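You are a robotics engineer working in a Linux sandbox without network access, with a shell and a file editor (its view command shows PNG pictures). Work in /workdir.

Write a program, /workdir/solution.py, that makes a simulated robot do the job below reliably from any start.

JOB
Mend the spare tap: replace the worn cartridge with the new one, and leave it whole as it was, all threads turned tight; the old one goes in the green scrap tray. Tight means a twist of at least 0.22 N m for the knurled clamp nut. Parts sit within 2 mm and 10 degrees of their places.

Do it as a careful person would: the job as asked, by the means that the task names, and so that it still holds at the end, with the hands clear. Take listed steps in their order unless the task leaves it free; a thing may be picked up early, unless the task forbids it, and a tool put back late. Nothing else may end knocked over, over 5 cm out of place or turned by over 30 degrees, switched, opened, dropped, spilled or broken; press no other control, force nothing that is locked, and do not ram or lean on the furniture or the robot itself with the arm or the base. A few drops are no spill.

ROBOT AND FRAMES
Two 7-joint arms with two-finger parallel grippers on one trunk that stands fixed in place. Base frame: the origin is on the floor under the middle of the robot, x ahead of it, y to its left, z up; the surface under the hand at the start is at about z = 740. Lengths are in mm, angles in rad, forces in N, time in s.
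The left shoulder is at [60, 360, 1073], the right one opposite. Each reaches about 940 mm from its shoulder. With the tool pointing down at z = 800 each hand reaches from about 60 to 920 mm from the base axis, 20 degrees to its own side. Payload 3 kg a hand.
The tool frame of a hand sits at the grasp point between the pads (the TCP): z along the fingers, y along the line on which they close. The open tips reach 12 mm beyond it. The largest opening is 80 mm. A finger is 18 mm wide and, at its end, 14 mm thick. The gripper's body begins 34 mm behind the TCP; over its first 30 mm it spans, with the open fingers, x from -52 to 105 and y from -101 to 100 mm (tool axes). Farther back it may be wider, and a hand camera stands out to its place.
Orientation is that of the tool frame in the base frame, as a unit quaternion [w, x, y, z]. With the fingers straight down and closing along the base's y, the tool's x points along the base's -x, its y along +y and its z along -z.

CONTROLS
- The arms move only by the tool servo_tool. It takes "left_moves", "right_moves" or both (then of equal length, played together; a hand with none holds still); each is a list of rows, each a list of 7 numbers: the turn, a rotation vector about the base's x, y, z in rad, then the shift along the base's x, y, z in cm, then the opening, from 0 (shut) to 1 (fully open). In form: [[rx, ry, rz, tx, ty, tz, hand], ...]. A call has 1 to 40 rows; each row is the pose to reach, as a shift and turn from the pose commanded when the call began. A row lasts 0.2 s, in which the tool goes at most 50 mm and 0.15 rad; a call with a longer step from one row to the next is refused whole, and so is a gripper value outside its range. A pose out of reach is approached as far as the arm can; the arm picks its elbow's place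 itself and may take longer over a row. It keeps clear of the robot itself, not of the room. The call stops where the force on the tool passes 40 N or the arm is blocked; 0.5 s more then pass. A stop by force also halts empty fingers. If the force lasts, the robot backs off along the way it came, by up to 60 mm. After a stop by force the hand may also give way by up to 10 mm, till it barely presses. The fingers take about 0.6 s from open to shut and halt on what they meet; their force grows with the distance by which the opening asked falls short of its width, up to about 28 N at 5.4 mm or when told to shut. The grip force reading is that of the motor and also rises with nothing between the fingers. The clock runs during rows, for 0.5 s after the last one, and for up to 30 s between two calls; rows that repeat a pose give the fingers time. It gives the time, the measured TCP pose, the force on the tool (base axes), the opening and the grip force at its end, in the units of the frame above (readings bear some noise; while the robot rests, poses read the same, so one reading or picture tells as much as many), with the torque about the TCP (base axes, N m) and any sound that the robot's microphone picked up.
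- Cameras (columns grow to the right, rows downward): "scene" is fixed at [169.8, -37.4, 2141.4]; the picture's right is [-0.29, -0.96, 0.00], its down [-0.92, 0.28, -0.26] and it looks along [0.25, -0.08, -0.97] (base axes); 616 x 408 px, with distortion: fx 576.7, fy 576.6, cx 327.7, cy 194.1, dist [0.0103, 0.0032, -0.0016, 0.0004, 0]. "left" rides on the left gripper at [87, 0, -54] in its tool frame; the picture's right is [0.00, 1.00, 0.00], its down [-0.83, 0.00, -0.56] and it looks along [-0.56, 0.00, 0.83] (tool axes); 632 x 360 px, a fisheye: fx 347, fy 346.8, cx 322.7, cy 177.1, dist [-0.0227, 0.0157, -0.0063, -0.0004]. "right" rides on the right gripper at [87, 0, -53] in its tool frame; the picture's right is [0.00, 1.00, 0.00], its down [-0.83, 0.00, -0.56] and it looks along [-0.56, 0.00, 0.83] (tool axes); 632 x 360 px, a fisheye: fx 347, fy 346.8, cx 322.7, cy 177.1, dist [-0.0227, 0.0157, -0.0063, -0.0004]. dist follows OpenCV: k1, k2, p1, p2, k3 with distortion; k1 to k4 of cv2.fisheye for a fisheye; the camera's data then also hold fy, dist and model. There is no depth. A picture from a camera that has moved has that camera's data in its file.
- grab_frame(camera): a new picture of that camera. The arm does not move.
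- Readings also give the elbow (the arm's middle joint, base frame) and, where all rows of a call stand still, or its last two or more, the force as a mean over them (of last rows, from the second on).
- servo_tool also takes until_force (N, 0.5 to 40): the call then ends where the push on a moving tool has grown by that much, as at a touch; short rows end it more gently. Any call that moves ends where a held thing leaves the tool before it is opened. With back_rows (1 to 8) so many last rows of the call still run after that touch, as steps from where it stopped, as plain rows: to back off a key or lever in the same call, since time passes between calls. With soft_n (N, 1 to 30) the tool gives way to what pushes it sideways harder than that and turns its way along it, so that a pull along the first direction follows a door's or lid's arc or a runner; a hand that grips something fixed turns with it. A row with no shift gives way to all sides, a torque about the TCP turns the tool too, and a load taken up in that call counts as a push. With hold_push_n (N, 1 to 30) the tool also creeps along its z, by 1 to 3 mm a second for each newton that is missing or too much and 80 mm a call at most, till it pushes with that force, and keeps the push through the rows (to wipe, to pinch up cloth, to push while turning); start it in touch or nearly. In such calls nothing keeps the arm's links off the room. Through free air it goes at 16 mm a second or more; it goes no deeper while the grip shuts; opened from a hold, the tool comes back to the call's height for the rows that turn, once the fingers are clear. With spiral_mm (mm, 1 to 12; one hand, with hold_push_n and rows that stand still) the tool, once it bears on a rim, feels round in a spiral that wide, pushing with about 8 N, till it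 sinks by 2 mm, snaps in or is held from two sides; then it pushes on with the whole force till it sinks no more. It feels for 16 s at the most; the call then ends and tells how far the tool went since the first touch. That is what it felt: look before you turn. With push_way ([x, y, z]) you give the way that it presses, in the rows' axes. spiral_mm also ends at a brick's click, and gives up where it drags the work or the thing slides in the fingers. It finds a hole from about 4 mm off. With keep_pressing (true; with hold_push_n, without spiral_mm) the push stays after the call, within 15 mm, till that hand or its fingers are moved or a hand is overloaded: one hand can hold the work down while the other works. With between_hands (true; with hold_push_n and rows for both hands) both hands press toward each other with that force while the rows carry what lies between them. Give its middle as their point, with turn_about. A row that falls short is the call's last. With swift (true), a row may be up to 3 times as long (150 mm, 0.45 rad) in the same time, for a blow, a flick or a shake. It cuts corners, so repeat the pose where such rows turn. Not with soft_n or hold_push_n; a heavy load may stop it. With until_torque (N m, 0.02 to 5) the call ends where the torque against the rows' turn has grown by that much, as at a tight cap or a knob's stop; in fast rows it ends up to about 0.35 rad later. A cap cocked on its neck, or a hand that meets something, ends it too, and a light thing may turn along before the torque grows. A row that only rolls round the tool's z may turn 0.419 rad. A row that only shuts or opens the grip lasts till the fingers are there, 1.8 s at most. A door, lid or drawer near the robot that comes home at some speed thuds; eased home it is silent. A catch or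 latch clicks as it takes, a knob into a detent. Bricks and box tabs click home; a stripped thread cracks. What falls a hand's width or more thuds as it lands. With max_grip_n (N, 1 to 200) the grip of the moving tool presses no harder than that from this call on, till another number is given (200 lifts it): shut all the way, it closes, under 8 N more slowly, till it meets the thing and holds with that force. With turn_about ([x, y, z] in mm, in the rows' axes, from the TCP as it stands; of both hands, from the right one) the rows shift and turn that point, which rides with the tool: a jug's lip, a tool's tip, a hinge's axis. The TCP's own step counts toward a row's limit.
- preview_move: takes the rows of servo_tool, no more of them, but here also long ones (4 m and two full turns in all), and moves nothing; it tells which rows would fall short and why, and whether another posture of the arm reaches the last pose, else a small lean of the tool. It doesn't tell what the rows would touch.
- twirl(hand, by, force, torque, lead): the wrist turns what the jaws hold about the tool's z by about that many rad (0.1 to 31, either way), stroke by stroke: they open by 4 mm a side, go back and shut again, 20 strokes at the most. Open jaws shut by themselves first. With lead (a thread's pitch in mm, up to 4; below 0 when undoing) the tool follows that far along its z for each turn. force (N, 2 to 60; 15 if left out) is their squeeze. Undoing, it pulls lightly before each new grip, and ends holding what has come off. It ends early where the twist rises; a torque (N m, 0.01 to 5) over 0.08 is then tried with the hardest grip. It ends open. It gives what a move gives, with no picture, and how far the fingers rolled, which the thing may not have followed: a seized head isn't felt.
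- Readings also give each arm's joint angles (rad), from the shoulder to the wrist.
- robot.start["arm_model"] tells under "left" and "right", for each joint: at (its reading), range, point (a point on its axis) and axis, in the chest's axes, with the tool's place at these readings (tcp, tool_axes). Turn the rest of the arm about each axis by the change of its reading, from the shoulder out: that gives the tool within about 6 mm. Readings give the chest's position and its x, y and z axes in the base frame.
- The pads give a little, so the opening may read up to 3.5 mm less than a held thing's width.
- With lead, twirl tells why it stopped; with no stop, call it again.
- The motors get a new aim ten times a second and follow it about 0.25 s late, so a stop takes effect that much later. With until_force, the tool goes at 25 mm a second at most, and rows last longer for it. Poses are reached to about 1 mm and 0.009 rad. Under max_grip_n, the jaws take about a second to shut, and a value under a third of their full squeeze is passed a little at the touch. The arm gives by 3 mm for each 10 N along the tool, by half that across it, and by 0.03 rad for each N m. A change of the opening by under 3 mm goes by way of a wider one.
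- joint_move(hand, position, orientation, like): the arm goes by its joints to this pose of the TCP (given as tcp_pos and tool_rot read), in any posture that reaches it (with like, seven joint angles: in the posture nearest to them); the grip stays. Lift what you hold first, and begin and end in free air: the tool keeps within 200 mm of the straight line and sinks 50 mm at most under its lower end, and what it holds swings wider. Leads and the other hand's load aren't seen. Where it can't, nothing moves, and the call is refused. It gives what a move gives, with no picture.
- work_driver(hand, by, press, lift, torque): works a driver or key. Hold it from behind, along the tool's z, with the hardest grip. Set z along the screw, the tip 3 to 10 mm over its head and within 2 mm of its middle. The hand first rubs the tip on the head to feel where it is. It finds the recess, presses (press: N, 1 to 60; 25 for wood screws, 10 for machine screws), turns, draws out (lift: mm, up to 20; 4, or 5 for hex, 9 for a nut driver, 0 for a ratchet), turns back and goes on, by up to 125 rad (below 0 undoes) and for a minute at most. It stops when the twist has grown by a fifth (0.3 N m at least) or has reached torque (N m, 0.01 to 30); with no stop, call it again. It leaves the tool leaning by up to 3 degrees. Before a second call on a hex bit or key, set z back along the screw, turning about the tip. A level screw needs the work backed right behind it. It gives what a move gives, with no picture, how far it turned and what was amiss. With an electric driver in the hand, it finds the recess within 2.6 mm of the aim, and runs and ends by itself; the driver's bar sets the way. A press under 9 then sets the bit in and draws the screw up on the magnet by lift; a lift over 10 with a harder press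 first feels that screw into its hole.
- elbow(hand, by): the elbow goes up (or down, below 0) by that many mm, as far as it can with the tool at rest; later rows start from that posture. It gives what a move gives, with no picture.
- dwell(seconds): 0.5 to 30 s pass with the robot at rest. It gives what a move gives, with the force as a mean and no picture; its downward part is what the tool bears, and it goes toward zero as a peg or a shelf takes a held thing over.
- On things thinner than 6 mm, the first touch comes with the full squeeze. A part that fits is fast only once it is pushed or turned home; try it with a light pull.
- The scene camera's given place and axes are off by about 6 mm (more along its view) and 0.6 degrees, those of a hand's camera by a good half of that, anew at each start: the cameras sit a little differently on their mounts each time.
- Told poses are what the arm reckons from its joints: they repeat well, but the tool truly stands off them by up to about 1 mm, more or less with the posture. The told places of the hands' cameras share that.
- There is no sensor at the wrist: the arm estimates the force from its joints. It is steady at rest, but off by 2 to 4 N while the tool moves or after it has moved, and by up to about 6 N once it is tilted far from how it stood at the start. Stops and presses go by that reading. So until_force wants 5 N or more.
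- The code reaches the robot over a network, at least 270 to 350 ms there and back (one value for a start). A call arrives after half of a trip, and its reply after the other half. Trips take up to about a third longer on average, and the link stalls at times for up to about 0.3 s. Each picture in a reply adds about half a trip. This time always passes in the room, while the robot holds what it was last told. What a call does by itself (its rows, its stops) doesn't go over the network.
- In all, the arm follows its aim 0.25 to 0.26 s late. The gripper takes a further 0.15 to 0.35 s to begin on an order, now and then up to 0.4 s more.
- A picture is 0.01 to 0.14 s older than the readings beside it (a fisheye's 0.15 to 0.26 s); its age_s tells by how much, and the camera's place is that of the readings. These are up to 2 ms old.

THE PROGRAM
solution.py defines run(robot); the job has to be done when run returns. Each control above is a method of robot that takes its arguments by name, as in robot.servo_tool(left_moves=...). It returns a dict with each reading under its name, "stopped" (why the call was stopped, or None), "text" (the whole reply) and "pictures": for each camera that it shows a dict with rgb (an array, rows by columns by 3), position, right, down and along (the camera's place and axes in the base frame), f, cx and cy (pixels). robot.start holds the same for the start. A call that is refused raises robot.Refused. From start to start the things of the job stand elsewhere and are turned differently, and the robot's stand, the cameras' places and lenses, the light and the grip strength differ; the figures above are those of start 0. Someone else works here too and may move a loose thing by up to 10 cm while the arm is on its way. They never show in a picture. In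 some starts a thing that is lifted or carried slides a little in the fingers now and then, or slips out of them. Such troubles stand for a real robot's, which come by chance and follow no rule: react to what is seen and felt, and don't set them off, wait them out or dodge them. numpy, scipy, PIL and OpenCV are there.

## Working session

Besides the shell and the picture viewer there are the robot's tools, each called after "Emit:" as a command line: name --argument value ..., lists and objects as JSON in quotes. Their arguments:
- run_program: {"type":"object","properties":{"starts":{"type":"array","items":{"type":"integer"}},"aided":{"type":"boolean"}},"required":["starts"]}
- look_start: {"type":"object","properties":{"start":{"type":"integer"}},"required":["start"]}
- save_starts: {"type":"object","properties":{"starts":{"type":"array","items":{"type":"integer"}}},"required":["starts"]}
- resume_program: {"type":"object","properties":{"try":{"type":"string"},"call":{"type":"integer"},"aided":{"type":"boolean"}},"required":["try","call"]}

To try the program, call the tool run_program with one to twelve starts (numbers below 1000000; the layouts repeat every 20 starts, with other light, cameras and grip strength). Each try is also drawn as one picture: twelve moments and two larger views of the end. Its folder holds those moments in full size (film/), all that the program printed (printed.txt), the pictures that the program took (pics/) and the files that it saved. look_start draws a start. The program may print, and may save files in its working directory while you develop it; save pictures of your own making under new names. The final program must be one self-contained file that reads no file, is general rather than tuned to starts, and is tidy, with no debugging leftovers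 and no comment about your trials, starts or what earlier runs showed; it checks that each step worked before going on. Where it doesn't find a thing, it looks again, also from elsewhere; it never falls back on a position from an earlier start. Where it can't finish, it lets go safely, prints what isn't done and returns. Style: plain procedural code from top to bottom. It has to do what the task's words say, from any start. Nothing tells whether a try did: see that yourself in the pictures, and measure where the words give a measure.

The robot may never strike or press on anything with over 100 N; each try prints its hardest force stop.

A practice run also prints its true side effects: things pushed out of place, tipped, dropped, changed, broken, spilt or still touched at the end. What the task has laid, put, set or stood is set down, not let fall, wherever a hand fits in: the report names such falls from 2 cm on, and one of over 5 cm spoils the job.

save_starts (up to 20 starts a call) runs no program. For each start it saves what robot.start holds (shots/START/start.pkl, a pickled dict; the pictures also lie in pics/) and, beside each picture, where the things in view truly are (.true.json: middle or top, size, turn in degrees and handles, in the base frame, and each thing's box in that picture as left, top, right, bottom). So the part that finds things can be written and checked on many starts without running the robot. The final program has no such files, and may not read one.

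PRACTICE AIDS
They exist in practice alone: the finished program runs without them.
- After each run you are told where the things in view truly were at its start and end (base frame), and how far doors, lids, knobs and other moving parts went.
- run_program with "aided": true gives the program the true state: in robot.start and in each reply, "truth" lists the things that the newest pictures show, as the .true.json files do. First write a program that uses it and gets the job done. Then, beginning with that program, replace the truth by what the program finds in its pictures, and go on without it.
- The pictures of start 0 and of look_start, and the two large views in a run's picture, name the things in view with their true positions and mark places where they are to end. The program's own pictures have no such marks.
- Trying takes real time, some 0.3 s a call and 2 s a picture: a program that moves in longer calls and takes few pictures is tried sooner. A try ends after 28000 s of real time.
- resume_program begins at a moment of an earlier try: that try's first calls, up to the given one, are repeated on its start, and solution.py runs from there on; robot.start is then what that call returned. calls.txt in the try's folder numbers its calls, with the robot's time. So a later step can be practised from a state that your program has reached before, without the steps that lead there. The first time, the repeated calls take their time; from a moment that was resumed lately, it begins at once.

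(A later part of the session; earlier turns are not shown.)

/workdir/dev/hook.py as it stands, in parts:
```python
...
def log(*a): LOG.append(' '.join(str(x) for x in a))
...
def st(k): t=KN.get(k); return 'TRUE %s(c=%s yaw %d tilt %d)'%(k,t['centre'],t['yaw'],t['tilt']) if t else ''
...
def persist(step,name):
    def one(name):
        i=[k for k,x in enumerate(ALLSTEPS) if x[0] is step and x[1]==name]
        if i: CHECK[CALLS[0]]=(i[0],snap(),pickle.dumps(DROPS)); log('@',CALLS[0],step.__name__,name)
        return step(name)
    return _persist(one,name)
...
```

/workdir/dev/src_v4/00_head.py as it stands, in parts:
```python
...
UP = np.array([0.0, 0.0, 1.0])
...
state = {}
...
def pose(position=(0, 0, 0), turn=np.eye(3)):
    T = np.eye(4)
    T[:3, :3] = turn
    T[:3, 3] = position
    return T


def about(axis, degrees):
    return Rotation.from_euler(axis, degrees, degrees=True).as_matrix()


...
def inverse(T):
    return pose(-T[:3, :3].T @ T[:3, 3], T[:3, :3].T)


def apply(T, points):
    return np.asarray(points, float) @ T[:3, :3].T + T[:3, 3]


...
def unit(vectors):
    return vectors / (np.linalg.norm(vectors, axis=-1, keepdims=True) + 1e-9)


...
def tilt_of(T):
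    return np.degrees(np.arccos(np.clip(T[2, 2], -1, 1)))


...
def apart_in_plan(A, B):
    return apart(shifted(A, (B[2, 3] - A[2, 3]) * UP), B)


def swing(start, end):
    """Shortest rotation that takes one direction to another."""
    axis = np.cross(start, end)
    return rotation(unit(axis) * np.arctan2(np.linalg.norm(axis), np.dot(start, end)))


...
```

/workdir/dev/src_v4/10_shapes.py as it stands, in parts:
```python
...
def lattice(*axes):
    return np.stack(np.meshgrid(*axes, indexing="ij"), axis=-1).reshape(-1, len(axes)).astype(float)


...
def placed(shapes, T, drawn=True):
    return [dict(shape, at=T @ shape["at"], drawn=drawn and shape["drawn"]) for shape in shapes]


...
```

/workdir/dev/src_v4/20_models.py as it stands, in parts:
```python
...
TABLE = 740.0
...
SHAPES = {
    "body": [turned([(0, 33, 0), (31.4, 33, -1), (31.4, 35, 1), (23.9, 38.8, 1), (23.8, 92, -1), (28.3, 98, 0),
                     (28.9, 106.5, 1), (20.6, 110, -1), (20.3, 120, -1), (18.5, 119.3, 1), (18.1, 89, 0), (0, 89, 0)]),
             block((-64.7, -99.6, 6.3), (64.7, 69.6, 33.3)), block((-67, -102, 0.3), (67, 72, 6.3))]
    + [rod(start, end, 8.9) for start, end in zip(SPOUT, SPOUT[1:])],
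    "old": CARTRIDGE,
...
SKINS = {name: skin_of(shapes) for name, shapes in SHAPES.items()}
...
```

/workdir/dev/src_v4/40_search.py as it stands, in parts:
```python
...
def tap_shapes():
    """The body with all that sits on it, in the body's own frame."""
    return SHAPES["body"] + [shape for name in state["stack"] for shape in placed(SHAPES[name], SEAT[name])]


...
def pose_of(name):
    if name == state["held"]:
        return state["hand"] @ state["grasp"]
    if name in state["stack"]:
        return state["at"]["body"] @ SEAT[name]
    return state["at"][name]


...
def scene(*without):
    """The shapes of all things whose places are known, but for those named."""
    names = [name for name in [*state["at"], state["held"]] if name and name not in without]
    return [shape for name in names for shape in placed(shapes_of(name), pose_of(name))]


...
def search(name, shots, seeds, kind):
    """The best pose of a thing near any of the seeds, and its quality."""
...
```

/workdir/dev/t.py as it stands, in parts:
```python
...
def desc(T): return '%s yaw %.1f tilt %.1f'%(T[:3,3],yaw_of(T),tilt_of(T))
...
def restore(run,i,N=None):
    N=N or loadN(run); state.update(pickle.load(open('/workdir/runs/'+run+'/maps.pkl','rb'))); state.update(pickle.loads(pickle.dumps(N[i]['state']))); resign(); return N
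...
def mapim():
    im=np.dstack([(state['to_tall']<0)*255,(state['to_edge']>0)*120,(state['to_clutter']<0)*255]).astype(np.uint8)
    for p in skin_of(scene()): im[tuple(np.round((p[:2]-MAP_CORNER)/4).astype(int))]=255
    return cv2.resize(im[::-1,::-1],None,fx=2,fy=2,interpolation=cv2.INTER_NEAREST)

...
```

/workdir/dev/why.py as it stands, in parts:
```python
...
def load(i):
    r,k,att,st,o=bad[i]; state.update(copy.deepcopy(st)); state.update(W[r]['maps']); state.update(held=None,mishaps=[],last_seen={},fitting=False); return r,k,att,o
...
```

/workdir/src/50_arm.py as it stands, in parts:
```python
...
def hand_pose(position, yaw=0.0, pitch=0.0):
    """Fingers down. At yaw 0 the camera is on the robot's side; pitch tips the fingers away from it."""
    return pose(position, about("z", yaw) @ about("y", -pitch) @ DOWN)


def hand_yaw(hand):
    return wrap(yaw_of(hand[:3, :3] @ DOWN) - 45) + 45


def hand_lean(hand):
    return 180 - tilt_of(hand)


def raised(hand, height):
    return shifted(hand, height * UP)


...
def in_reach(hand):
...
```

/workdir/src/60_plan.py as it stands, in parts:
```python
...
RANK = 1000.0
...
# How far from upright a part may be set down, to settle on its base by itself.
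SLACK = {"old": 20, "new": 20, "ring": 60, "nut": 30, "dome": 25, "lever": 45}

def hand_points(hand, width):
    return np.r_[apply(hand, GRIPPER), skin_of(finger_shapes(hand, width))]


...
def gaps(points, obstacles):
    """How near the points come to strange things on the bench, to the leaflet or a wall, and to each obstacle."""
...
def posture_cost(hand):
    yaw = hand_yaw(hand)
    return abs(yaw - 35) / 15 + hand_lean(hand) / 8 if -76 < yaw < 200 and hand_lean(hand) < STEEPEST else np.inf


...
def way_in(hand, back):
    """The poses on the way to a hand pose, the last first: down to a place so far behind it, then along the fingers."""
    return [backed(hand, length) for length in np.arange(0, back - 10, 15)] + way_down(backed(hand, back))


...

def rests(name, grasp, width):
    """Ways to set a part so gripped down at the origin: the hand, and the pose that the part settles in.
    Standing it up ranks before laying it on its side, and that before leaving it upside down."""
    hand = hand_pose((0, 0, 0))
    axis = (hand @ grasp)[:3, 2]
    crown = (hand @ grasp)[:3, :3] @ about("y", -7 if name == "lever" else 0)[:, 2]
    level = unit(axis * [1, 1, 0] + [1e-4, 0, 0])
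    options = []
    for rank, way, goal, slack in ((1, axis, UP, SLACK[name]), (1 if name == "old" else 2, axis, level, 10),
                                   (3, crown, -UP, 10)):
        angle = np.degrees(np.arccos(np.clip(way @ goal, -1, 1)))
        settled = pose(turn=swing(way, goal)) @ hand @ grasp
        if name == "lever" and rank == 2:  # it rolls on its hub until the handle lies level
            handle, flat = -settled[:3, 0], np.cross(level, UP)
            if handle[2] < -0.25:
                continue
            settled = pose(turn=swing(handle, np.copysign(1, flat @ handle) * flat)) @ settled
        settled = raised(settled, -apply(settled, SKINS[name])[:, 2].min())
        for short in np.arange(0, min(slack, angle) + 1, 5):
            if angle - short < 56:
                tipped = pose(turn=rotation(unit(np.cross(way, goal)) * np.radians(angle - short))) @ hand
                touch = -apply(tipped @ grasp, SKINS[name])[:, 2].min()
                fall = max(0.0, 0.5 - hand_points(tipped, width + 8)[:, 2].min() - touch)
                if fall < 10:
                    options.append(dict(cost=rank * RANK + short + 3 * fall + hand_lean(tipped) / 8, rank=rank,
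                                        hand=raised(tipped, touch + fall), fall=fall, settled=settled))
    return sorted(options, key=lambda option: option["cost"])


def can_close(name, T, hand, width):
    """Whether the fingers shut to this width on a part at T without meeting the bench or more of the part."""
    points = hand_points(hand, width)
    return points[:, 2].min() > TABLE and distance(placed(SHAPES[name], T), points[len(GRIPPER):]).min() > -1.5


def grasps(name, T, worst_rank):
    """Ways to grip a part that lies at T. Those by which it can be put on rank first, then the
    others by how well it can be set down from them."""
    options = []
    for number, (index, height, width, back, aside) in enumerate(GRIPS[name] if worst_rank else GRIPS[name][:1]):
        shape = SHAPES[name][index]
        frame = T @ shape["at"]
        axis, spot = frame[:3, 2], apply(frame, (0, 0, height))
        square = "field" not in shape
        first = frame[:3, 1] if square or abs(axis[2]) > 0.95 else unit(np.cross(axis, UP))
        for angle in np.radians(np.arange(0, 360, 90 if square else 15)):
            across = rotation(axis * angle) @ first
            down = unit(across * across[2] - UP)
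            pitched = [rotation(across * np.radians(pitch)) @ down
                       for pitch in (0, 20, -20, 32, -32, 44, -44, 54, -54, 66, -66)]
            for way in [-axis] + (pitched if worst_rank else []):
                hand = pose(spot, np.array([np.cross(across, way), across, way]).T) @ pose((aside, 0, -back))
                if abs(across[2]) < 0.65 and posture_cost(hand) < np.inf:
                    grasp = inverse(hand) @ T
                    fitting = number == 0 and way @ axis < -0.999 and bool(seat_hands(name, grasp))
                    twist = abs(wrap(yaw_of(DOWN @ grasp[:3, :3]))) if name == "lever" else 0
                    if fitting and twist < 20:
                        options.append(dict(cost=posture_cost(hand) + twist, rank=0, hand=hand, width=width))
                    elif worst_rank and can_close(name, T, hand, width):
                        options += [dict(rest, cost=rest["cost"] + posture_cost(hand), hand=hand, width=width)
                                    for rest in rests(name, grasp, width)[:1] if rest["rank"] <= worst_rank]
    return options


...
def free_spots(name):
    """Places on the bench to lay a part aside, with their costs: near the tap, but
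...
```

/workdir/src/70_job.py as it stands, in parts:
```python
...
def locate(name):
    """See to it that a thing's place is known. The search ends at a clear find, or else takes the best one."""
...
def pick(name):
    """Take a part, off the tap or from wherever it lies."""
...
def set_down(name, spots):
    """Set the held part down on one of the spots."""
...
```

```bash
cd /workdir; python3 - <<'E'
import re,glob
for f in sorted(glob.glob('runs/*/log.txt')):
    L=open(f).read().split('\n')
    for i,l in enumerate(L):
        m=re.search(r'\*\* DROP (\w+) at (.*)',l) or re.search(r'!! (?:set_down|put_on|pick) (\w+) it slipped(.*)',l)
        if m:
            k=m.group(1)
            for l2 in L[i+1:i+120]:
                t=re.search(r'examine %s .*TRUE %s\((.*)\)'%(k,k),l2)
                if t: print(k,f[5:-8],'inj' if 'DROP' in l else 'NAT',t.group(1).replace('.0','')); break
E
```

```text
lever 019_start5 NAT c=[480, -410, 752] yaw -116 tilt 0
dome 023_start7 inj c=[549, -63, 761] yaw -8 tilt 0
dome 023_start7 NAT c=[549, -63, 761] yaw -8 tilt 0
old 023_start7 inj c=[451, -79, 757] yaw 127 tilt 90
old 023_start7 NAT c=[451, -79, 757] yaw 127 tilt 90
nut 023_start8 inj c=[396, -359, 753] yaw 9 tilt 180
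nut 023_start8 NAT c=[396, -359, 753] yaw 9 tilt 180
new 025_start7 inj c=[375, -281, 757] yaw 90 tilt 90
new 025_start7 NAT c=[375, -281, 757] yaw 90 tilt 90
old 025_start7 NAT c=[450, -80, 757] yaw 132 tilt 91
nut 025_start7 inj c=[416, -194, 765] yaw 81 tilt 90
nut 025_start7 NAT c=[416, -194, 765] yaw 81 tilt 90
ring 025_start7 inj c=[575, -339, 744] yaw -74 tilt 0
ring 025_start7 NAT c=[575, -339, 744] yaw -74 tilt 0
ring 026_start8 inj c=[537, -61, 744] yaw 168 tilt 0
ring 026_start8 NAT c=[537, -61, 744] yaw 168 tilt 0
old 026_start8 inj c=[419, -32, 761] yaw -178 tilt 90
old 026_start8 NAT c=[419, -32, 761] yaw -178 tilt 90
new 026_start8 inj c=[531, -57, 757] yaw -162 tilt 90
new 026_start8 NAT c=[531, -57, 757] yaw -162 tilt 90
dome 026_start8 inj c=[557, -391, 761] yaw 177 tilt 180
dome 026_start8 NAT c=[557, -391, 761] yaw 177 tilt 180
lever 026_start8 inj c=[-45, -299, 10] yaw 56 tilt 135
lever 026_start8 NAT c=[-45, -299, 10] yaw 56 tilt 135
lever 027_start10 NAT c=[377, -189, 770] yaw -99 tilt 151
lever 027_start10 inj c=[381, -499, 752] yaw -65 tilt 0
lever 027_start9 inj c=[582, -346, 751] yaw 0 tilt 89
old 028_start4 NAT c=[560, -187, 868] yaw -90 tilt 0
ring 029_start10 inj c=[440, -406, 744] yaw -70 tilt 0
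old 029_start10 inj c=[457, -169, 898] yaw -87 tilt 0
new 029_start10 inj c=[460, -187, 868] yaw 90 tilt 0
nut 029_start10 inj c=[538, -45, 753] yaw -86 tilt 0
nut 029_start10 NAT c=[536, -40, 753] yaw -85 tilt 0
dome 029_start10 NAT c=[605, -99, 769] yaw -170 tilt 90
dome 029_start10 inj c=[633, 131, 761] yaw 112 tilt 0
lever 029_start10 inj c=[537, -367, 752] yaw -79 tilt 0
dome 029_start13 inj c=[560, -187, 870] yaw -91 tilt 0
ring 029_start13 inj c=[245, -516, 4] yaw -115 tilt 0
dome 029_start14 inj c=[448, -347, 761] yaw -102 tilt 0
old 029_start14 inj c=[494, -128, 814] yaw -79 tilt 0
new 029_start14 inj c=[594, 82, 757] yaw -6 tilt 90
ring 029_start14 inj c=[591, -387, 744] yaw -110 tilt 0
nut 029_start14 inj c=[561, -50, 753] yaw -101 tilt 0
lever 029_start14 inj c=[522, -376, 752] yaw -98 tilt 0
lever 029_start9 inj c=[657, 4, 752] yaw -98 tilt 0
nut 029_start9 inj c=[532, -51, 768] yaw -14 tilt 148
old 029_start9 inj c=[502, -67, 777] yaw -42 tilt 62
new 029_start9 inj c=[593, -119, 814] yaw 81 tilt 0
ring 029_start9 inj c=[540, 74, 744] yaw -50 tilt 0
dome 029_start9 inj c=[651, -209, 767] yaw -88 tilt 137
lever 030_start15 NAT c=[569, 33, 752] yaw -23 tilt 0
dome 030_start19 NAT c=[560, -187, 868] yaw -88 tilt 0
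dome 031_start32 inj c=[590, -367, 761] yaw -106 tilt 0
nut 031_start32 inj c=[609, -85, 753] yaw -127 tilt 0
ring 031_start32 inj c=[569, 32, 744] yaw -150 tilt 0
old 031_start32 inj c=[464, -23, 783] yaw -60 tilt 0
nut 031_start32 NAT c=[609, -82, 753] yaw -128 tilt 0
lever 031_start32 inj c=[569, -55, 752] yaw -66 tilt 0
nut 031_start35 inj c=[610, -187, 868] yaw 31 tilt 0
nut 031_start35 NAT c=[563, -232, 868] yaw 72 tilt 0
lever 031_start36 inj c=[434, -315, 769] yaw 66 tilt 127
lever 031_start38 inj c=[419, -402, 752] yaw -161 tilt 0
dome 031_start38 inj c=[600, 74, 761] yaw -90 tilt 0
ring 031_start38 inj c=[460, -187, 867] yaw -90 tilt 0
old 031_start38 inj c=[468, 6, 761] yaw -20 tilt 90
new 031_start38 inj c=[577, 8, 779] yaw -109 tilt 0
nut 031_start38 inj c=[538, -48, 753] yaw -106 tilt 0
lever 031_start39 inj c=[418, 64, 12] yaw -30 tilt 0
```

```bash
cd /workdir; python3 - <<'E'
exec(open('dev/t.py').read())
N=restore('032_start36',-1)
ch=pickle.load(open('runs/032_start36/check.pkl','rb')); print(sorted(ch))
state.update(pickle.loads(ch[400][1])); print(state['at'].keys(), len(state['mishaps']))
state.update(pickle.loads(N[-1]['state']) if isinstance(N[-1]['state'],bytes) else N[-1]['state'])
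ch=pickle.loads(ch[446][1]); state.update(ch)
T=pose_of('lever'); print(T)
G=grasps('lever',T,3); print(len(G),[ (g['rank'],round(hand_lean(g['hand']))) for g in G][:40])
for g in G[:10]:
    print(g['rank'],desc(g['hand']),sum(0.5 ** (apart_in_plan(g["hand"], hand) / 25) for hand in state["mishaps"]))
E
```

```text
[102, 121, 151, 176, 197, 220, 248, 270, 324, 358, 400, 428, 446]
dict_keys(['body', 'tray', 'new']) 10
[[  -0.32    0.03   -0.95  510.54]
 [  -0.94    0.05    0.32 -480.6 ]
 [   0.06    1.      0.02  751.69]
 [   0.      0.      0.      1.  ]]
9 [(2, 0), (1, 15), (2, 0), (2, 20), (2, 32), (2, 44), (2, 15), (2, 0), (2, 20)]
2 [ 514.83 -441.97  753.61] yaw 71.2 tilt 180.0 0.5391635750882451
1 [ 512.87 -441.34  757.34] yaw -107.9 tilt 165.0 0.5414666576586333
2 [ 514.83 -441.97  757.61] yaw 71.2 tilt 180.0 0.5391635750882451
2 [ 515.72 -439.38  757.13] yaw 71.2 tilt 160.0 0.4735118795435413
2 [ 516.2  -437.96  756.39] yaw 71.2 tilt 148.0 0.43009006232949737
2 [ 516.63 -436.71  755.36] yaw 71.2 tilt 136.0 0.38845022970639864
2 [ 516.78 -442.67  757.34] yaw -109.7 tilt 165.0 0.5151451080314481
2 [ 519.99 -426.85  755.68] yaw 71.2 tilt 180.0 0.38087512913894533
2 [ 520.76 -424.59  755.26] yaw 71.2 tilt 160.0 0.33526855086196394
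```

```bash
cd /workdir; python3 - <<'E'
exec(open('dev/t.py').read())
N=restore('032_start36',-1)
ch=pickle.load(open('runs/032_start36/check.pkl','rb'))
state.update(pickle.loads(ch[446][1]))
T=pose_of('lever'); name='lever'
others = scene(name, "body") + placed(tap_shapes(), state["at"]["body"]); obstacles = others + placed(SHAPES[name], T)
for g in grasps('lever',T,3):
    hands=way_in(g['hand'],45)
    pts=np.concatenate([hand_points(h,g['width']+7) for h in hands])
    print(g['rank'],round(hand_yaw(g['hand'])),round(hand_lean(g['hand'])),gaps(pts,obstacles).round(0),pts[:,2].min().round(1),in_reach(g['hand']))
im=mapim(); cv2.imwrite('dev/a.png',np.hstack([im,cv2.resize(cv2.imread('runs/032_start36/film.png'),(1100,500))]))
E
grep -B8 "did not get through" runs/032_start36/log.txt | cut -c1-230 | sed 's/ F\[[^]]*\]//' | head -24
```

```text
2 71 0 [10. 14. 10. 10. 10. 10. 10. 10. 10. 10. 10. 10. 10. 10. 10. 10. 10. 10.  7.  0. -6. -7. -6. -6. 10. 10. 10. 10. 10. 15.  3.] 741.6 True
1 72 15 [10. 20. 10. 10. 10. 10. 10. 10. 10. 10. 10. 10. 10. 10.  8. 10. 10. 10.  6.  0. -6. -7. -7. -7. 10. 10. 10. 10. 10. 15.  3.] 739.5 True
2 71 0 [10. 14. 10. 10. 10. 10. 10. 10. 10. 10. 10. 10. 10. 10. 10. 10. 10. 10.  6. -1. -6. -6. -6. -6. 10. 10. 10. 10. 10. 15.  3.] 745.6 True
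2 71 20 [10. 13. 10. 10. 10. 10. 10. 10. 10. 10. 10. 10. 10. 10. -1. 10. 10.  7. -3. -6. -4. -7. -8. -8. 10. 10. 10. 10. 16. 14.  3.] 742.8 True
2 71 32 [ 10.  12.  10.  10.  10.  10.  10.  10.  10.  10.  10.  10.  10.   5. -11.  10.   5.  -1.  -5.  -6.  -8.  -6.  -8.  -8.   5.   2.   3.  -2.  -2.  14.   3.] 741.4 True
2 71 44 [ 10.  11.  10.  10.  10.  10.  10.  10.  10.  10.  10.  10.  10.  -4. -13.  -3.  -4.  -6.  -6.  -8.  -8.  -5.  -6.  -7. -10.  -2.  -0.  -2.  -2.  14.   3.] 740.5 True
2 70 15 [10.  7. 10. 10. 10. 10. 10. 10. 10. 10. 10. 10. 10. 10. 10. 10. 10. 10. 10. 13. -5. -2. -6. -3. 10. 10. 10. 10. 10. 15.  3.] 739.5 True
2 71 0 [10. 13. 10. 10. 10. 10. 10. 10. 10. 10. 10. 10. 10. 10. 10. 10. 10. 10. -4. -6. -7. -5. -8. -7. 10. 10. 10. 10. 10. 10.  2.] 743.7 True
2 71 20 [10. 13. 10. 10. 10. 10. 10. 10. 10. 10. 10. 10. 10. 17. -3. 10.  7.  2. -6. -8. -6. -6. -6. -8. 10. 10. 10.  9.  5. 10.  2.] 740.9 True
# set_down lever
   plan_rest lever cost 92.3 hand [ 452.2 -462.8  797.8] y30 lean 48 fall 1.3 6.8s
     t=755 [ 434.5 -500.3  978.5] y145 t44 Tz0.30 w13.8 g34 q[-0.8 -0.4  0.3  2.7 -2.3  0.  -0.7] el=-315  
# swivel_to lever
     t=756 [ 435.  -499.6  978.5] y145 t44 Tz0.21 w13.8 g35 q[-0.6 -0.4  0.1  2.8 -2.2  0.1 -0.8] el=-332  
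     t=758 [ 433.9 -500.2  997.4] y144 t44 Tz0.16 w13.8 g34 q[-0.8 -0.4  0.2  2.8 -2.  -0.  -1. ] el=-305  
     t=762 [ 447.4 -472.   998.4] y61 t41 Tz-0.03 w13.7 g34 q[ 0.1 -0.1 -0.9  2.6 -1.9 -0.6  0.3] el=-420 STOP stopped in row 17: the arm was blocked 
     t=766 [ 434.7 -500.3  997.1] y145 t44 Tz0.18 w13.8 g34 q[-1.  -0.4  0.5  2.7 -2.5 -0.1 -0.4] el=-283  
  !! set_down lever the arm did not get through
--
     t=788 [ 434.8 -500.4  997.2] y145 t44 Tz0.23 w13.7 g34 q[-1.  -0.4  0.5  2.7 -2.5 -0.1 -0.4] el=-284  
# swivel_to lever
     t=790 [ 435.  -500.4  997.4] y145 t44 Tz0.09 w13.7 g34 q[-0.9 -0.4  0.4  2.7 -2.3 -0.1 -0.7] el=-291  
# swivel_to lever
     t=791 [ 435.2 -499.9  996.9] y145 t44 Tz0.18 w13.7 g35 q[-0.6 -0.4  0.1  2.8 -2.   0.  -1.1] el=-321  
     t=792 [ 434.4 -500.9  998.2] y145 t44 Tz0.16 w13.7 g33 q[-0.7 -0.4  0.1  2.8 -1.9  0.  -1.1] el=-315  
     t=797 [ 447.6 -471.3  998.4] y60 t41 Tz0.02 w13.8 g34 q[ 0.1 -0.1 -0.9  2.6 -1.9 -0.6  0.3] el=-422 STOP stopped in row 17: the arm was blocked (hand on something outside) 
     t=801 [ 433.8 -501.1  996.4] y145 t44 Tz0.09 w13.9 g34 q[-1.  -0.4  0.6  2.7 -2.5 -0.1 -0.4] el=-282  
  !! set_down lever the arm did not get through
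```

```bash
cd /workdir; grep -A16 "plan_nudge lever cost" runs/032_start36/log.txt | cut -c1-200 | sed 's/ F\[[^]]*\]//; s/q\[[^]]*\]//' | head -36; python3 - <<'E'
import re,glob,numpy as np
for f in sorted(glob.glob('/workdir/runs/0[23]*/log.txt')):
    q=[float(m.split()[5]) for m in re.findall(r' q\[([^\]]*)\]',open(f).read()) if len(m.split())==7]
    if q and min(q)<0.5: print(f[14:-8],min(q),sum(np.array(q)<0.25),open(f).read().count('did not get through'),end=' | ')
E
```

```text
   plan_nudge lever cost 92.0 hand [ 535.9 -486.5  759.2] y135 lean 22 fall 0.0 shift [-8.5 31.9  0. ] top False 29.9s
     t=905 [ 377.9 -515.3  989.5] y15 t0 Tz0.16 w0.0 g25  el=-447  
# swivel_to 
     t=906 [ 377.7 -515.5  989.3] y15 t0 Tz0.17 w0.0 g25  el=-410  
# swivel_to 
     t=908 [ 378.  -515.7  989.2] y15 t0 Tz0.19 w0.0 g26  el=-343  
     t=913 [ 554.3 -505.1  980. ] y135 t22 Tz0.13 w0.0 g24  el=-395  
     t=915 [ 554.4 -504.6  824.1] y135 t22 Tz0.21 w0.0 g25  el=-406  
     shot 40
   confirm lever True q=0.54 c=[ 507.2 -456.3  748.9] yaw -117.3 tilt 91.7  TRUE lever(c=[508.0, -456.0, 751.0] yaw -133 tilt 89) 
     t=919 [ 535.4 -488.3  764.9] y135 t22 Tz0.28 w0.0 g25  el=-408  
     t=921 [ 534.7 -486.3  759.2] y135 t22 Tz0.24 w0.0 g25  el=-405  
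     t=924 [ 527.6 -460.1  759. ] y135 t23 Tz0.19 w0.0 g25  el=-399 STOP stopped in row 8: TOUCH 
     t=926 [ 546.4 -479.3  824.5] y135 t22 Tz0.14 w0.0 g25  el=-400  
     t=928 [ 546.2 -479.7  989.4] y135 t23 Tz0.21 w80.0 g0  el=-391  
     t=933 [ 485.5 -380.9  989.3] y-11 t6 Tz0.09 w80.0 g0  el=-361  
     t=936 [ 465.3 -347.7  989.1] y-60 t0 Tz0.11 w80.0 g0  el=-343  
--
   plan_nudge lever cost 89.4 hand [ 449.1 -493.   759.4] y0 lean 22 fall 0.0 shift [23.3 23.3  0. ] top False 26.9s
     t=980 [ 596.8 -519.   988.9] y135 t0 Tz-0.05 w0.0 g27  el=-386  
# swivel_to 
     t=982 [ 596.9 -519.1  988.6] y135 t0 Tz0.08 w0.0 g26  el=-392  
# swivel_to 
     t=984 [ 597.  -519.1  988.3] y135 t0 Tz0.12 w0.0 g27  el=-410  
     t=989 [ 422.9 -493.1  980. ] y0 t22 Tz-0.08 w0.0 g26  el=-276  
     t=991 [ 423.2 -493.1  824.5] y0 t22 Tz0.13 w0.0 g26  el=-398  
     shot 43
   confirm lever True q=0.56 c=[ 502.9 -448.8  749.6] yaw -109.2 tilt 87.9  TRUE lever(c=[503.0, -448.0, 751.0] yaw -124 tilt 89) 
     t=995 [ 446.  -493.   765.5] y0 t22 Tz0.23 w0.0 g26  el=-407  
     t=997 [ 449.1 -493.2  758.9] y-0 t22 Tz0.13 w0.0 g26  el=-406  
     t=999 [ 472.2 -469.2  759.4] y-0 t22 Tz0.05 w0.0 g27  el=-393  
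     t=1001 [ 446.2 -469.9  823.6] y-0 t22 Tz0.08 w0.0 g26  el=-395  
     t=1004 [ 445.7 -469.5  989.5] y-0 t22 Tz0.06 w79.6 g0  el=-263  
     t=1007 [ 458.8 -338.9  989.7] y-60 t0 Tz0.08 w79.6 g0  el=-184  
     shot 44
020_start1 0.3 0 0 | 021_start1 0.2 2 0 | 022_start1 0.2 2 0 | 022_start3 0.3 0 0 | 022_start5 0.0 21 0 | 023_start7 0.3 0 0 | 023_start8 0.2 3 0 | 024_start7 0.2 1 0 | 025_start7 0.3 0 0 | 026_start8 -0.6 22 0 | 027_start10 -0.1 4 0 | 027_start9 0.0 6 0 | 028_start11 0.3 0 0 | 028_start12 0.4 0 0 | 028_start4 0.2 5 0 | 028_start6 0.4 0 0 | 029_start10 0.1 5 0 | 029_start14 0.1 10 0 | 029_start9 0.1 7 0 | 030_start15 0.4 0 0 | 030_start17 0.3 0 0 | 030_start18 0.1 15 0 | 030_start19 0.1 13 0 | 030_start30 0.1 14 0 | 030_start31 0.3 0 0 | 031_start32 0.4 0 0 | 031_start35 0.4 0 4 | 031_start36 -0.1 110 0 | 031_start38 0.0 10 0 | 032_start36 -0.6 52 2 | 
```

View /workdir/dev/a.png

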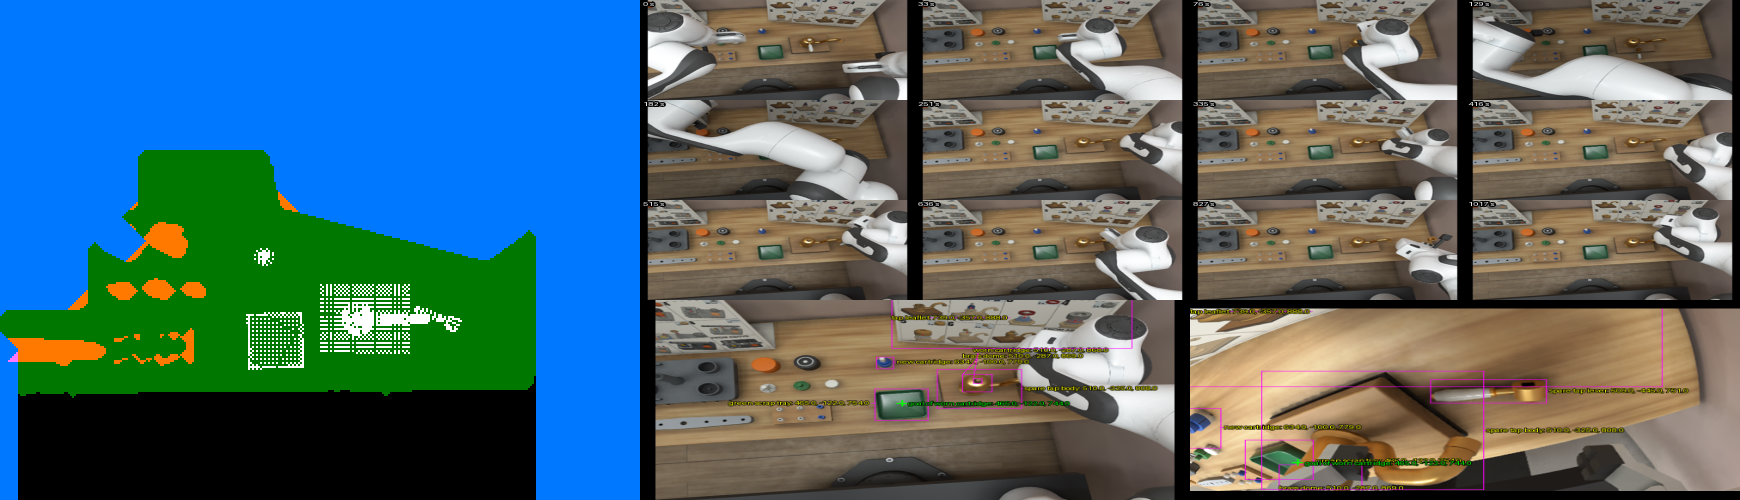

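```bash
cd /workdir; python3 - <<'E'
def sub(f,a,b):
    s=open(f).read(); assert s.count(a)==1,(f,a,s.count(a)); open(f,'w').write(s.replace(a,b))
s=open('src/60_plan.py').read()
i=s.index('def rests('); j=s.index('def can_close')
s=s[:i]+'''def up_in_part(roll, slope, side):
    """The directions in a part that point up when it is rolled onto that side, with a handle sloping up."""
    roll, slope = np.radians(roll), np.radians(slope)
    return (np.outer(np.cos(slope) * np.sin(roll), side) + np.outer(np.cos(slope) * np.cos(roll), UP)
            - np.outer(np.sin(slope), (1, 0, 0)))


def rests(name, grasp, width):
    """Ways to set a part so gripped down at the origin, the best first: the hand, and the pose that the part
    settles in. Standing it up ranks before laying it on its side, and that before leaving it upside down."""
    lever, hand, upright = name == "lever", inverse(grasp), hand_pose((0, 0, 0)) @ grasp
    side = unit(upright[2, :3] * [not lever, 1, 0] + [0, 1e-4, 0])
    gripper = hand_points(hand, width + 8)
    for rank, rest, slack in ((1, 0, SLACK[name]), (1 if name == "old" else 2, 90, 20 if lever else 10), (3, 180, 10)):
        offs, slopes = lattice(np.arange(-slack, slack + 1, 5), (-7, 0, 15, 30, 45) if lever else [0]).T
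        ups = up_in_part(rest + offs, slopes, side)
        leans = np.degrees(np.arccos(np.clip(ups @ upright[2, :3], -1, 1)))
        bottoms = (SKINS[name] @ ups.T).min(0)
        falls = np.maximum(0.5 + bottoms - (gripper @ ups.T).min(0), 0)
        costs = np.where((leans < 56) & (falls < 10), np.abs(offs) + np.abs(slopes) / 3 + 3 * falls + leans / 8, np.inf)
        for i in np.argsort(costs)[:min(4, np.isfinite(costs).sum())]:
            part = pose(turn=swing(upright[:3, :3] @ ups[i], UP)) @ upright
            final = up_in_part([rest], [-7 * (lever and rank == 3)], side)[0]
            settled = pose(turn=swing(part[:3, :3] @ final, UP)) @ part
            yield dict(cost=rank * RANK + costs[i], rank=rank, fall=falls[i],
                       hand=raised(part @ hand, falls[i] - bottoms[i] - part[2, 3]),
                       settled=raised(settled, -apply(settled, SKINS[name])[:, 2].min()))


'''+s[j:]
open('src/60_plan.py','w').write(s)
sub('src/60_plan.py','''                        options += [dict(rest, cost=rest["cost"] + posture_cost(hand), hand=hand, width=width)
                                    for rest in rests(name, grasp, width)[:1] if rest["rank"] <= worst_rank]''',
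'''                        rest = next(rests(name, grasp, width), None)
                        if rest and rest["rank"] <= worst_rank:
                            options.append(dict(rest, cost=rest["cost"] + posture_cost(hand), hand=hand, width=width))''')
sub('src/60_plan.py','"lever": 45}','"lever": 40}')
E
cat > dev/e20.py <<'E'
exec(open('/workdir/dev/t.py').read())
state.update(at={},stack=[],held=None,mishaps=[])
for name,R in [('lever',about('x',0)),('lever',about('x',90)),('lever',about('x',-90)),('lever',about('x',131)),('lever',about('x',180)@about('y',7)),('new',about('x',90)),('old',about('x',90)),('nut',about('x',180)),('nut',about('x',90)),('dome',about('x',180)),('dome',about('x',90)),('ring',about('x',90))]:
    T=pose((500,-300,0),R); T[2,3]=TABLE-apply(T,SKINS[name])[:,2].min()
    t=time.time(); G=sorted(grasps(name,T,3),key=lambda g:g['cost']); print(name,round(tilt_of(T)),len(G),'%.2fs'%(time.time()-t))
    for g in [g for g in G if g['rank']][:3]:
        gr=inverse(g['hand'])@T; r=next(rests(name,gr,g['width'])); P=r['hand']@gr
        print('    cost %.0f grip at %s lean %.0f roll %.0f -> lean %.0f fall %.0f part tilt %.0f slope %.0f low %.1f settled tilt %.0f'%(g['cost'],apply(inverse(T),g['hand'][:3,3]).round(0),hand_lean(g['hand']),np.degrees(np.arcsin(g['hand'][2,1])),hand_lean(r['hand']),r['fall'],tilt_of(P),np.degrees(np.arcsin(-P[2,0])),apply(P,SKINS[name])[:,2].min(),tilt_of(r['settled'])))
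E
python3 dev/e20.py
```

```text
Traceback (most recent call last):
  File "/workdir/dev/e20.py", line 5, in <module>
    t=time.time(); G=sorted(grasps(name,T,3),key=lambda g:g['cost']); print(name,round(tilt_of(T)),len(G),'%.2fs'%(time.time()-t))
                            ~~~~~~^^^^^^^^^^
  File "/workdir/src/60_plan.py", line 219, in grasps
    fitting = number == 0 and way @ axis < -0.999 and bool(seat_hands(name, grasp))
                                                           ~~~~~~~~~~^^^^^^^^^^^^^
  File "/workdir/src/60_plan.py", line 161, in seat_hands
    hands = [state["at"]["body"] @ pose(SEAT[name][:3, 3], about("z", yaw)) @ inverse(grasp) for yaw in yaws]
             ~~~~~~~~~~~^^^^^^^^
KeyError: 'body'
```

```bash
cd /workdir; sed -i "s/state.update(at={},/state.update(at={'body':pose((500,-200,740))},/" dev/e20.py; python3 dev/e20.py
```

```text
lever 0 92 0.17s
    cost 1000 grip at [ 0.  0. 13.] lean 0 roll 0 -> lean 0 fall 0 part tilt 0 slope -0 low 0.0 settled tilt 0
    cost 1000 grip at [ 0.  0. 18.] lean 0 roll 0 -> lean 0 fall 0 part tilt 0 slope -0 low 0.0 settled tilt 0
    cost 1000 grip at [ 0.  0. 13.] lean 0 roll 0 -> lean 0 fall 0 part tilt 0 slope -0 low 0.0 settled tilt 0
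lever 90 46 0.11s
    cost 1052 grip at [-41.   7.  10.] lean 25 roll 15 -> lean 48 fall 0 part tilt 50 slope 45 low 0.1 settled tilt 0
    cost 1056 grip at [-59.   5.   8.] lean 44 roll -0 -> lean 48 fall 0 part tilt 48 slope 45 low 0.0 settled tilt 0
    cost 1059 grip at [-41.   7.  10.] lean 25 roll -15 -> lean 48 fall 0 part tilt 50 slope 45 low 0.1 settled tilt 0
lever 90 46 0.11s
    cost 1052 grip at [-41.  -7.  10.] lean 25 roll -15 -> lean 48 fall 0 part tilt 50 slope 45 low 0.1 settled tilt 0
    cost 1056 grip at [-59.  -5.   8.] lean 44 roll -0 -> lean 48 fall 0 part tilt 48 slope 45 low 0.0 settled tilt 0
    cost 1059 grip at [-41.  -7.  10.] lean 25 roll 15 -> lean 48 fall 0 part tilt 50 slope 45 low 0.1 settled tilt 0
lever 131 78 0.15s
    cost 1087 grip at [-59.   5.   6.] lean 46 roll -15 -> lean 52 fall 4 part tilt 57 slope 45 low 3.6 settled tilt 0
    cost 2012 grip at [-38.   7.   5.] lean 15 roll 15 -> lean 21 fall 0 part tilt 95 slope -0 low 0.0 settled tilt 90
    cost 2013 grip at [-38.   4.   7.] lean 15 roll 15 -> lean 30 fall 0 part tilt 90 slope 15 low 0.0 settled tilt 90
lever 173 130 0.23s
    cost 2065 grip at [-58.   0.   3.] lean 44 roll -0 -> lean 52 fall 3 part tilt 104 slope 45 low 2.7 settled tilt 90
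    cost 3002 grip at [ 0. -0.  5.] lean 3 roll -3 -> lean 6 fall 0 part tilt 180 slope -0 low 0.0 settled tilt 173
    cost 3002 grip at [ 1. -0.  0.] lean 3 roll -3 -> lean 6 fall 0 part tilt 180 slope -0 low 0.0 settled tilt 173
new 90 33 0.06s
    cost 1028 grip at [ 0.  0. 47.] lean 20 roll 0 -> lean 55 fall 0 part tilt 15 slope -0 low -0.0 settled tilt 0
    cost 1028 grip at [ 0.  6. 49.] lean 20 roll 0 -> lean 55 fall 0 part tilt 15 slope -0 low -0.0 settled tilt 0
    cost 1028 grip at [ 0.  6. 22.] lean 20 roll 0 -> lean 55 fall 0 part tilt 15 slope -0 low -0.0 settled tilt 0
old 90 33 0.06s
    cost 1004 grip at [ 0.  0. 68.] lean 0 roll 0 -> lean 0 fall 0 part tilt 90 slope -0 low 0.0 settled tilt 90
    cost 1004 grip at [ 0.  6. 62.] lean 0 roll 0 -> lean 0 fall 0 part tilt 90 slope -0 low 0.0 settled tilt 90
    cost 1004 grip at [ 0.  0. 47.] lean 0 roll 0 -> lean 0 fall 0 part tilt 90 slope -0 low 0.0 settled tilt 90
nut 180 228 0.24s
    cost 2034 grip at [ 4. -2.  9.] lean 44 roll -0 -> lean 36 fall 4 part tilt 100 slope -59 low 4.5 settled tilt 90
    cost 2035 grip at [ 3. -3.  9.] lean 44 roll -0 -> lean 36 fall 5 part tilt 100 slope -44 low 4.7 settled tilt 90
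    cost 2035 grip at [ 4. -1.  9.] lean 44 roll -0 -> lean 36 fall 5 part tilt 100 slope -72 low 4.5 settled tilt 90
nut 90 73 0.09s
    cost 1019 grip at [ 0.  6. 24.] lean 32 roll 0 -> lean 53 fall 0 part tilt 5 slope -0 low -0.0 settled tilt 0
    cost 1024 grip at [ 0.  5. 16.] lean 32 roll 0 -> lean 48 fall 0 part tilt 10 slope -0 low -0.0 settled tilt 0
    cost 1028 grip at [ 0.  7. 22.] lean 20 roll 0 -> lean 55 fall 0 part tilt 15 slope -0 low -0.0 settled tilt 0
dome 180 475 0.39s
    cost 2012 grip at [0. 0. 7.] lean 66 roll -0 -> lean 24 fall 0 part tilt 90 slope -60 low 0.0 settled tilt 90
    cost 2012 grip at [0. 0. 7.] lean 66 roll -0 -> lean 24 fall 0 part tilt 90 slope -45 low 0.0 settled tilt 90
    cost 2013 grip at [0. 0. 7.] lean 66 roll -0 -> lean 24 fall 0 part tilt 90 slope -75 low 0.0 settled tilt 90
dome 90 80 0.09s
    cost 1019 grip at [ 0.  5. 27.] lean 32 roll 0 -> lean 53 fall 0 part tilt 5 slope -0 low -0.0 settled tilt 0
    cost 1019 grip at [ 0.  0. 20.] lean 32 roll 0 -> lean 53 fall 0 part tilt 5 slope -0 low -0.0 settled tilt 0
    cost 1024 grip at [ 0.  4. 17.] lean 32 roll 0 -> lean 48 fall 0 part tilt 10 slope -0 low -0.0 settled tilt 0
ring 90 48 0.07s
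    cost 1032 grip at [ 0.  6. 14.] lean 20 roll 0 -> lean 50 fall 0 part tilt 20 slope -0 low -0.0 settled tilt 0
    cost 1033 grip at [ 2.  6. 14.] lean 25 roll 15 -> lean 50 fall 0 part tilt 20 slope -5 low -0.0 settled tilt 0
    cost 1033 grip at [-2.  6. 14.] lean 25 roll -15 -> lean 50 fall 0 part tilt 20 slope 5 low -0.0 settled tilt 0
```

```bash
cd /workdir; python3 - <<'E'
def sub(f,a,b):
    s=open(f).read(); assert s.count(a)==1,(f,a,s.count(a)); open(f,'w').write(s.replace(a,b))
sub('src/60_plan.py','(-7, 0, 15, 30, 45) if lever','(-7, 0, 15, 30, 45, 55) if lever')
sub('src/60_plan.py','90, 20 if lever else 10)','90, 25 if lever else 10)')
E
python3 dev/e20.py | sed -n 5,20p
cat > dev/c8.py <<'E'
# spoil-and-recover loop for one part
FORCE=[None]
_rests=rests; _grasps=grasps
def rests(name,grasp,width):
    for r in _rests(name,grasp,width):
        if not FORCE[0]: yield r
        elif r['rank']==FORCE[0]: yield r
def grasps(name,T,w): return [g for g in _grasps(name,T,w) if g['rank'] or not FORCE[0]]
def spoil(name,rank):
    log('** SPOIL',name,rank); FORCE[0]=rank
    for _ in range(4):
        try:
            locate(name)
            if state['held']!=name: pick(name)
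            set_down(name,[(c+RNG.uniform(0,15),s) for c,s in free_spots(name)]); break
        except Setback: pass
    FORCE[0]=None; state['mishaps'].clear(); locate(name)
def exercise(name):
    for ranks in SPOILS:
        for rank in ranks: spoil(name,rank)
        log('** RECOVER'); persist(take_off,name); log('** OK',st(name))
    return True
SPOILS=[[2],[2,3],[2],[2,3]]
STEPS=STEPS[:2]+[(exercise,'lever','x')]
E
dev/build.sh dev/hook.py dev/c8.py
```

```text
lever 90 46 0.13s
    cost 1040 grip at [-59.   5.   8.] lean 44 roll -0 -> lean 55 fall 0 part tilt 55 slope 55 low 0.0 settled tilt 0
    cost 1050 grip at [-44.   6.   8.] lean 44 roll -0 -> lean 50 fall 0 part tilt 56 slope 55 low 0.0 settled tilt 0
    cost 1051 grip at [-41.   7.  10.] lean 25 roll 15 -> lean 54 fall 0 part tilt 57 slope 55 low 0.0 settled tilt 0
lever 90 46 0.13s
    cost 1040 grip at [-59.  -5.   8.] lean 44 roll -0 -> lean 55 fall 0 part tilt 55 slope 55 low 0.0 settled tilt 0
    cost 1050 grip at [-44.  -6.   8.] lean 44 roll -0 -> lean 50 fall 0 part tilt 56 slope 55 low 0.0 settled tilt 0
    cost 1050 grip at [-41.  -7.  10.] lean 25 roll -15 -> lean 54 fall 0 part tilt 57 slope 55 low 0.0 settled tilt 0
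lever 131 80 0.18s
    cost 1065 grip at [-59.   5.   6.] lean 46 roll -15 -> lean 56 fall 0 part tilt 59 slope 55 low 0.0 settled tilt 0
    cost 1076 grip at [-44.   5.   6.] lean 46 roll -15 -> lean 51 fall 0 part tilt 62 slope 55 low 0.3 settled tilt 0
    cost 1080 grip at [-59.   4.   5.] lean 44 roll -0 -> lean 56 fall 0 part tilt 64 slope 55 low 0.0 settled tilt 0
lever 173 130 0.28s
    cost 2050 grip at [-58.   0.   3.] lean 44 roll -0 -> lean 55 fall 0 part tilt 96 slope 55 low -0.0 settled tilt 90
    cost 2060 grip at [-43.   0.   2.] lean 44 roll -0 -> lean 49 fall 0 part tilt 101 slope 55 low -0.0 settled tilt 90
    cost 2068 grip at [-57.   0.   2.] lean 32 roll -0 -> lean 56 fall 1 part tilt 104 slope 55 low 1.2 settled tilt 90
1895 solution.py
```

Emit:
run_program --starts '[16,2,7]' --aided true

```text
start 16: the program ran to its end; ended at 756 s after 310 calls; force stops 0; side effects: none; picture: runs/033_start16/film.png
truly, at the start (base frame, mm): new cartridge middle [634.0, -100.0, 779.0], turned 77.0 degrees; spare tap lever middle [476.0, -287.0, 902.0], turned -90.0 degrees; brass dome middle [510.0, -287.0, 869.0], turned -90.0 degrees; green scrap tray top [465.0, -122.0, 744.0], turned -90.0 degrees; spare tap body middle [510.0, -325.0, 808.0], turned -90.0 degrees; tap leaflet middle [731.0, -355.0, 888.0], turned -104.0 degrees; blue jet middle [435.0, 58.0, 757.0], turned -90.0 degrees; blue jet middle [475.0, 58.0, 757.0], turned -90.0 degrees; white jet middle [435.0, 103.0, 757.0], turned -90.0 degrees; green scrap tray middle [465.0, -122.0, 754.0], turned -90.0 degrees; white jet middle [475.0, 103.0, 757.0], turned -90.0 degrees; jet holder middle [455.0, 103.0, 747.0], turned -90.0 degrees; white jet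 middle [435.0, 148.0, 757.0], turned -90.0 degrees; white jet middle [475.0, 148.0, 757.0], turned -90.0 degrees; knurled hub nut middle [565.0, 28.0, 749.0], turned -90.0 degrees
truly, at the end (base frame, mm): new cartridge middle [634.0, -100.0, 779.0], turned 77.0 degrees; spare tap lever middle [718.0, -66.0, 752.0], turned 8.0 degrees; brass dome middle [510.0, -287.0, 869.0], turned -90.0 degrees; worn cartridge middle [510.0, -287.0, 868.0], turned -90.0 degrees; green scrap tray top [465.0, -122.0, 744.0], turned -90.0 degrees; salt cap middle [654.0, 81.0, 756.0], turned -90.0 degrees; knurled hub nut middle [565.0, 28.0, 749.0], turned -90.0 degrees; pump cover middle [655.0, 173.0, 757.0], turned -90.0 degrees; salt strainer middle [565.0, 98.0, 756.0], turned -90.0 degrees; blue jet middle [475.0, 58.0, 757.0], turned -90.0 degrees; pump impeller middle [565.0, 178.0, 754.0], turned -90.0 degrees; white jet middle [475.0, 103.0, 757.0], turned -90.0 degrees; tap leaflet middle [731.0, -355.0, 888.0], turned -104.0 degrees; white jet middle [475.0, 148.0, 757.0], turned -90.0 degrees; blue jet middle [435.0, 58.0, 757.0], turned -90.0 degrees; green scrap tray middle [465.0, -122.0, 754.0], turned -90.0 degrees
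Could not x: there is no room to set it down.
Not done: x
There is no place for the lever; it is lowered where it is.

start 2: the program ran to its end; ended at 2070 s after 971 calls; force stops 0; side effects: none; picture: runs/033_start2/film.png
truly, at the start (base frame, mm): new cartridge middle [635.0, -75.0, 779.0], turned -35.0 degrees; spare tap lever middle [526.0, -237.0, 902.0], turned -90.0 degrees; brass dome middle [560.0, -237.0, 869.0], turned -90.0 degrees; green scrap tray top [515.0, -72.0, 744.0], turned -90.0 degrees; blue jet middle [525.0, 108.0, 757.0], turned -90.0 degrees; white jet middle [525.0, 153.0, 757.0], turned -90.0 degrees; blue jet middle [485.0, 108.0, 757.0], turned -90.0 degrees; knurled hub nut middle [615.0, 78.0, 749.0], turned -90.0 degrees; salt strainer middle [615.0, 148.0, 756.0], turned -90.0 degrees; white jet middle [485.0, 153.0, 757.0], turned -90.0 degrees; white jet middle [525.0, 198.0, 757.0], turned -90.0 degrees; jet holder middle [505.0, 153.0, 747.0], turned -90.0 degrees; salt cap middle [705.0, 128.0, 756.0], turned -90.0 degrees; white jet middle [485.0, 198.0, 757.0], turned -90.0 degrees; pump impeller middle [615.0, 228.0, 754.0], turned -90.0 degrees; pump cover middle [705.0, 223.0, 757.0], turned -90.0 degrees
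truly, at the end (base frame, mm): new cartridge middle [661.0, -217.0, 779.0], turned -30.0 degrees; spare tap lever middle [682.0, 27.0, 751.0], turned 156.0 degrees; brass dome middle [560.0, -237.0, 869.0], turned -90.0 degrees; worn cartridge middle [560.0, -237.0, 868.0], turned -90.0 degrees; green scrap tray top [515.0, -72.0, 744.0], turned -90.0 degrees; tap leaflet middle [814.0, -324.0, 888.0], turned -87.0 degrees; spare tap body middle [560.0, -275.0, 808.0], turned -90.0 degrees; green scrap tray middle [515.0, -72.0, 754.0], turned -90.0 degrees; knurled hub nut middle [615.0, 78.0, 749.0], turned -90.0 degrees; salt cap middle [707.0, 130.0, 756.0], turned -91.0 degrees; blue jet middle [525.0, 108.0, 757.0], turned -90.0 degrees; salt strainer middle [615.0, 148.0, 756.0], turned -90.0 degrees; blue jet middle [485.0, 108.0, 757.0], turned -90.0 degrees; white jet middle [525.0, 153.0, 757.0], turned -90.0 degrees
lever: the fingers did not get hold of it
lever: there was no room to grip it
Could not x: it did not work in many tries.
Not done: x

start 7: the program ran to its end; ended at 1035 s after 433 calls; force stops 0; side effects: none; picture: runs/033_start7/film.png
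truly, at the start (base frame, mm): new cartridge middle [411.0, -82.0, 779.0], turned 1.0 degrees; spare tap lever middle [476.0, -187.0, 902.0], turned -90.0 degrees; brass dome middle [510.0, -187.0, 869.0], turned -90.0 degrees; green scrap tray top [555.0, 39.0, 744.0], turned -179.0 degrees; green scrap tray middle [555.0, 39.0, 754.0], turned -179.0 degrees; tap leaflet middle [725.0, -103.0, 888.0], turned -101.0 degrees; blue jet middle [475.0, 158.0, 757.0], turned -90.0 degrees; blue jet middle [435.0, 158.0, 757.0], turned -90.0 degrees; knurled hub nut middle [565.0, 128.0, 749.0], turned -90.0 degrees; white jet middle [475.0, 203.0, 757.0], turned -90.0 degrees; white jet middle [435.0, 203.0, 757.0], turned -90.0 degrees; jet holder middle [455.0, 203.0, 747.0], turned -90.0 degrees; salt strainer middle [565.0, 198.0, 756.0], turned -90.0 degrees; spare tap body middle [510.0, -225.0, 808.0], turned -90.0 degrees; white jet middle [475.0, 248.0, 757.0], turned -90.0 degrees; salt cap middle [655.0, 178.0, 756.0], turned -90.0 degrees
truly, at the end (base frame, mm): new cartridge middle [411.0, -82.0, 779.0], turned 1.0 degrees; spare tap lever middle [577.0, -397.0, 752.0], turned 51.0 degrees; brass dome middle [510.0, -187.0, 869.0], turned -90.0 degrees; worn cartridge middle [510.0, -187.0, 868.0], turned -90.0 degrees; green scrap tray top [555.0, 39.0, 744.0], turned -179.0 degrees; spare tap body middle [510.0, -225.0, 808.0], turned -90.0 degrees; tap leaflet middle [744.0, -107.0, 888.0], turned -95.0 degrees
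lever: the fingers did not get hold of it
Could not x: there is no room to set it down.
Not done: x
There is no place for the lever; it is lowered where it is.
```

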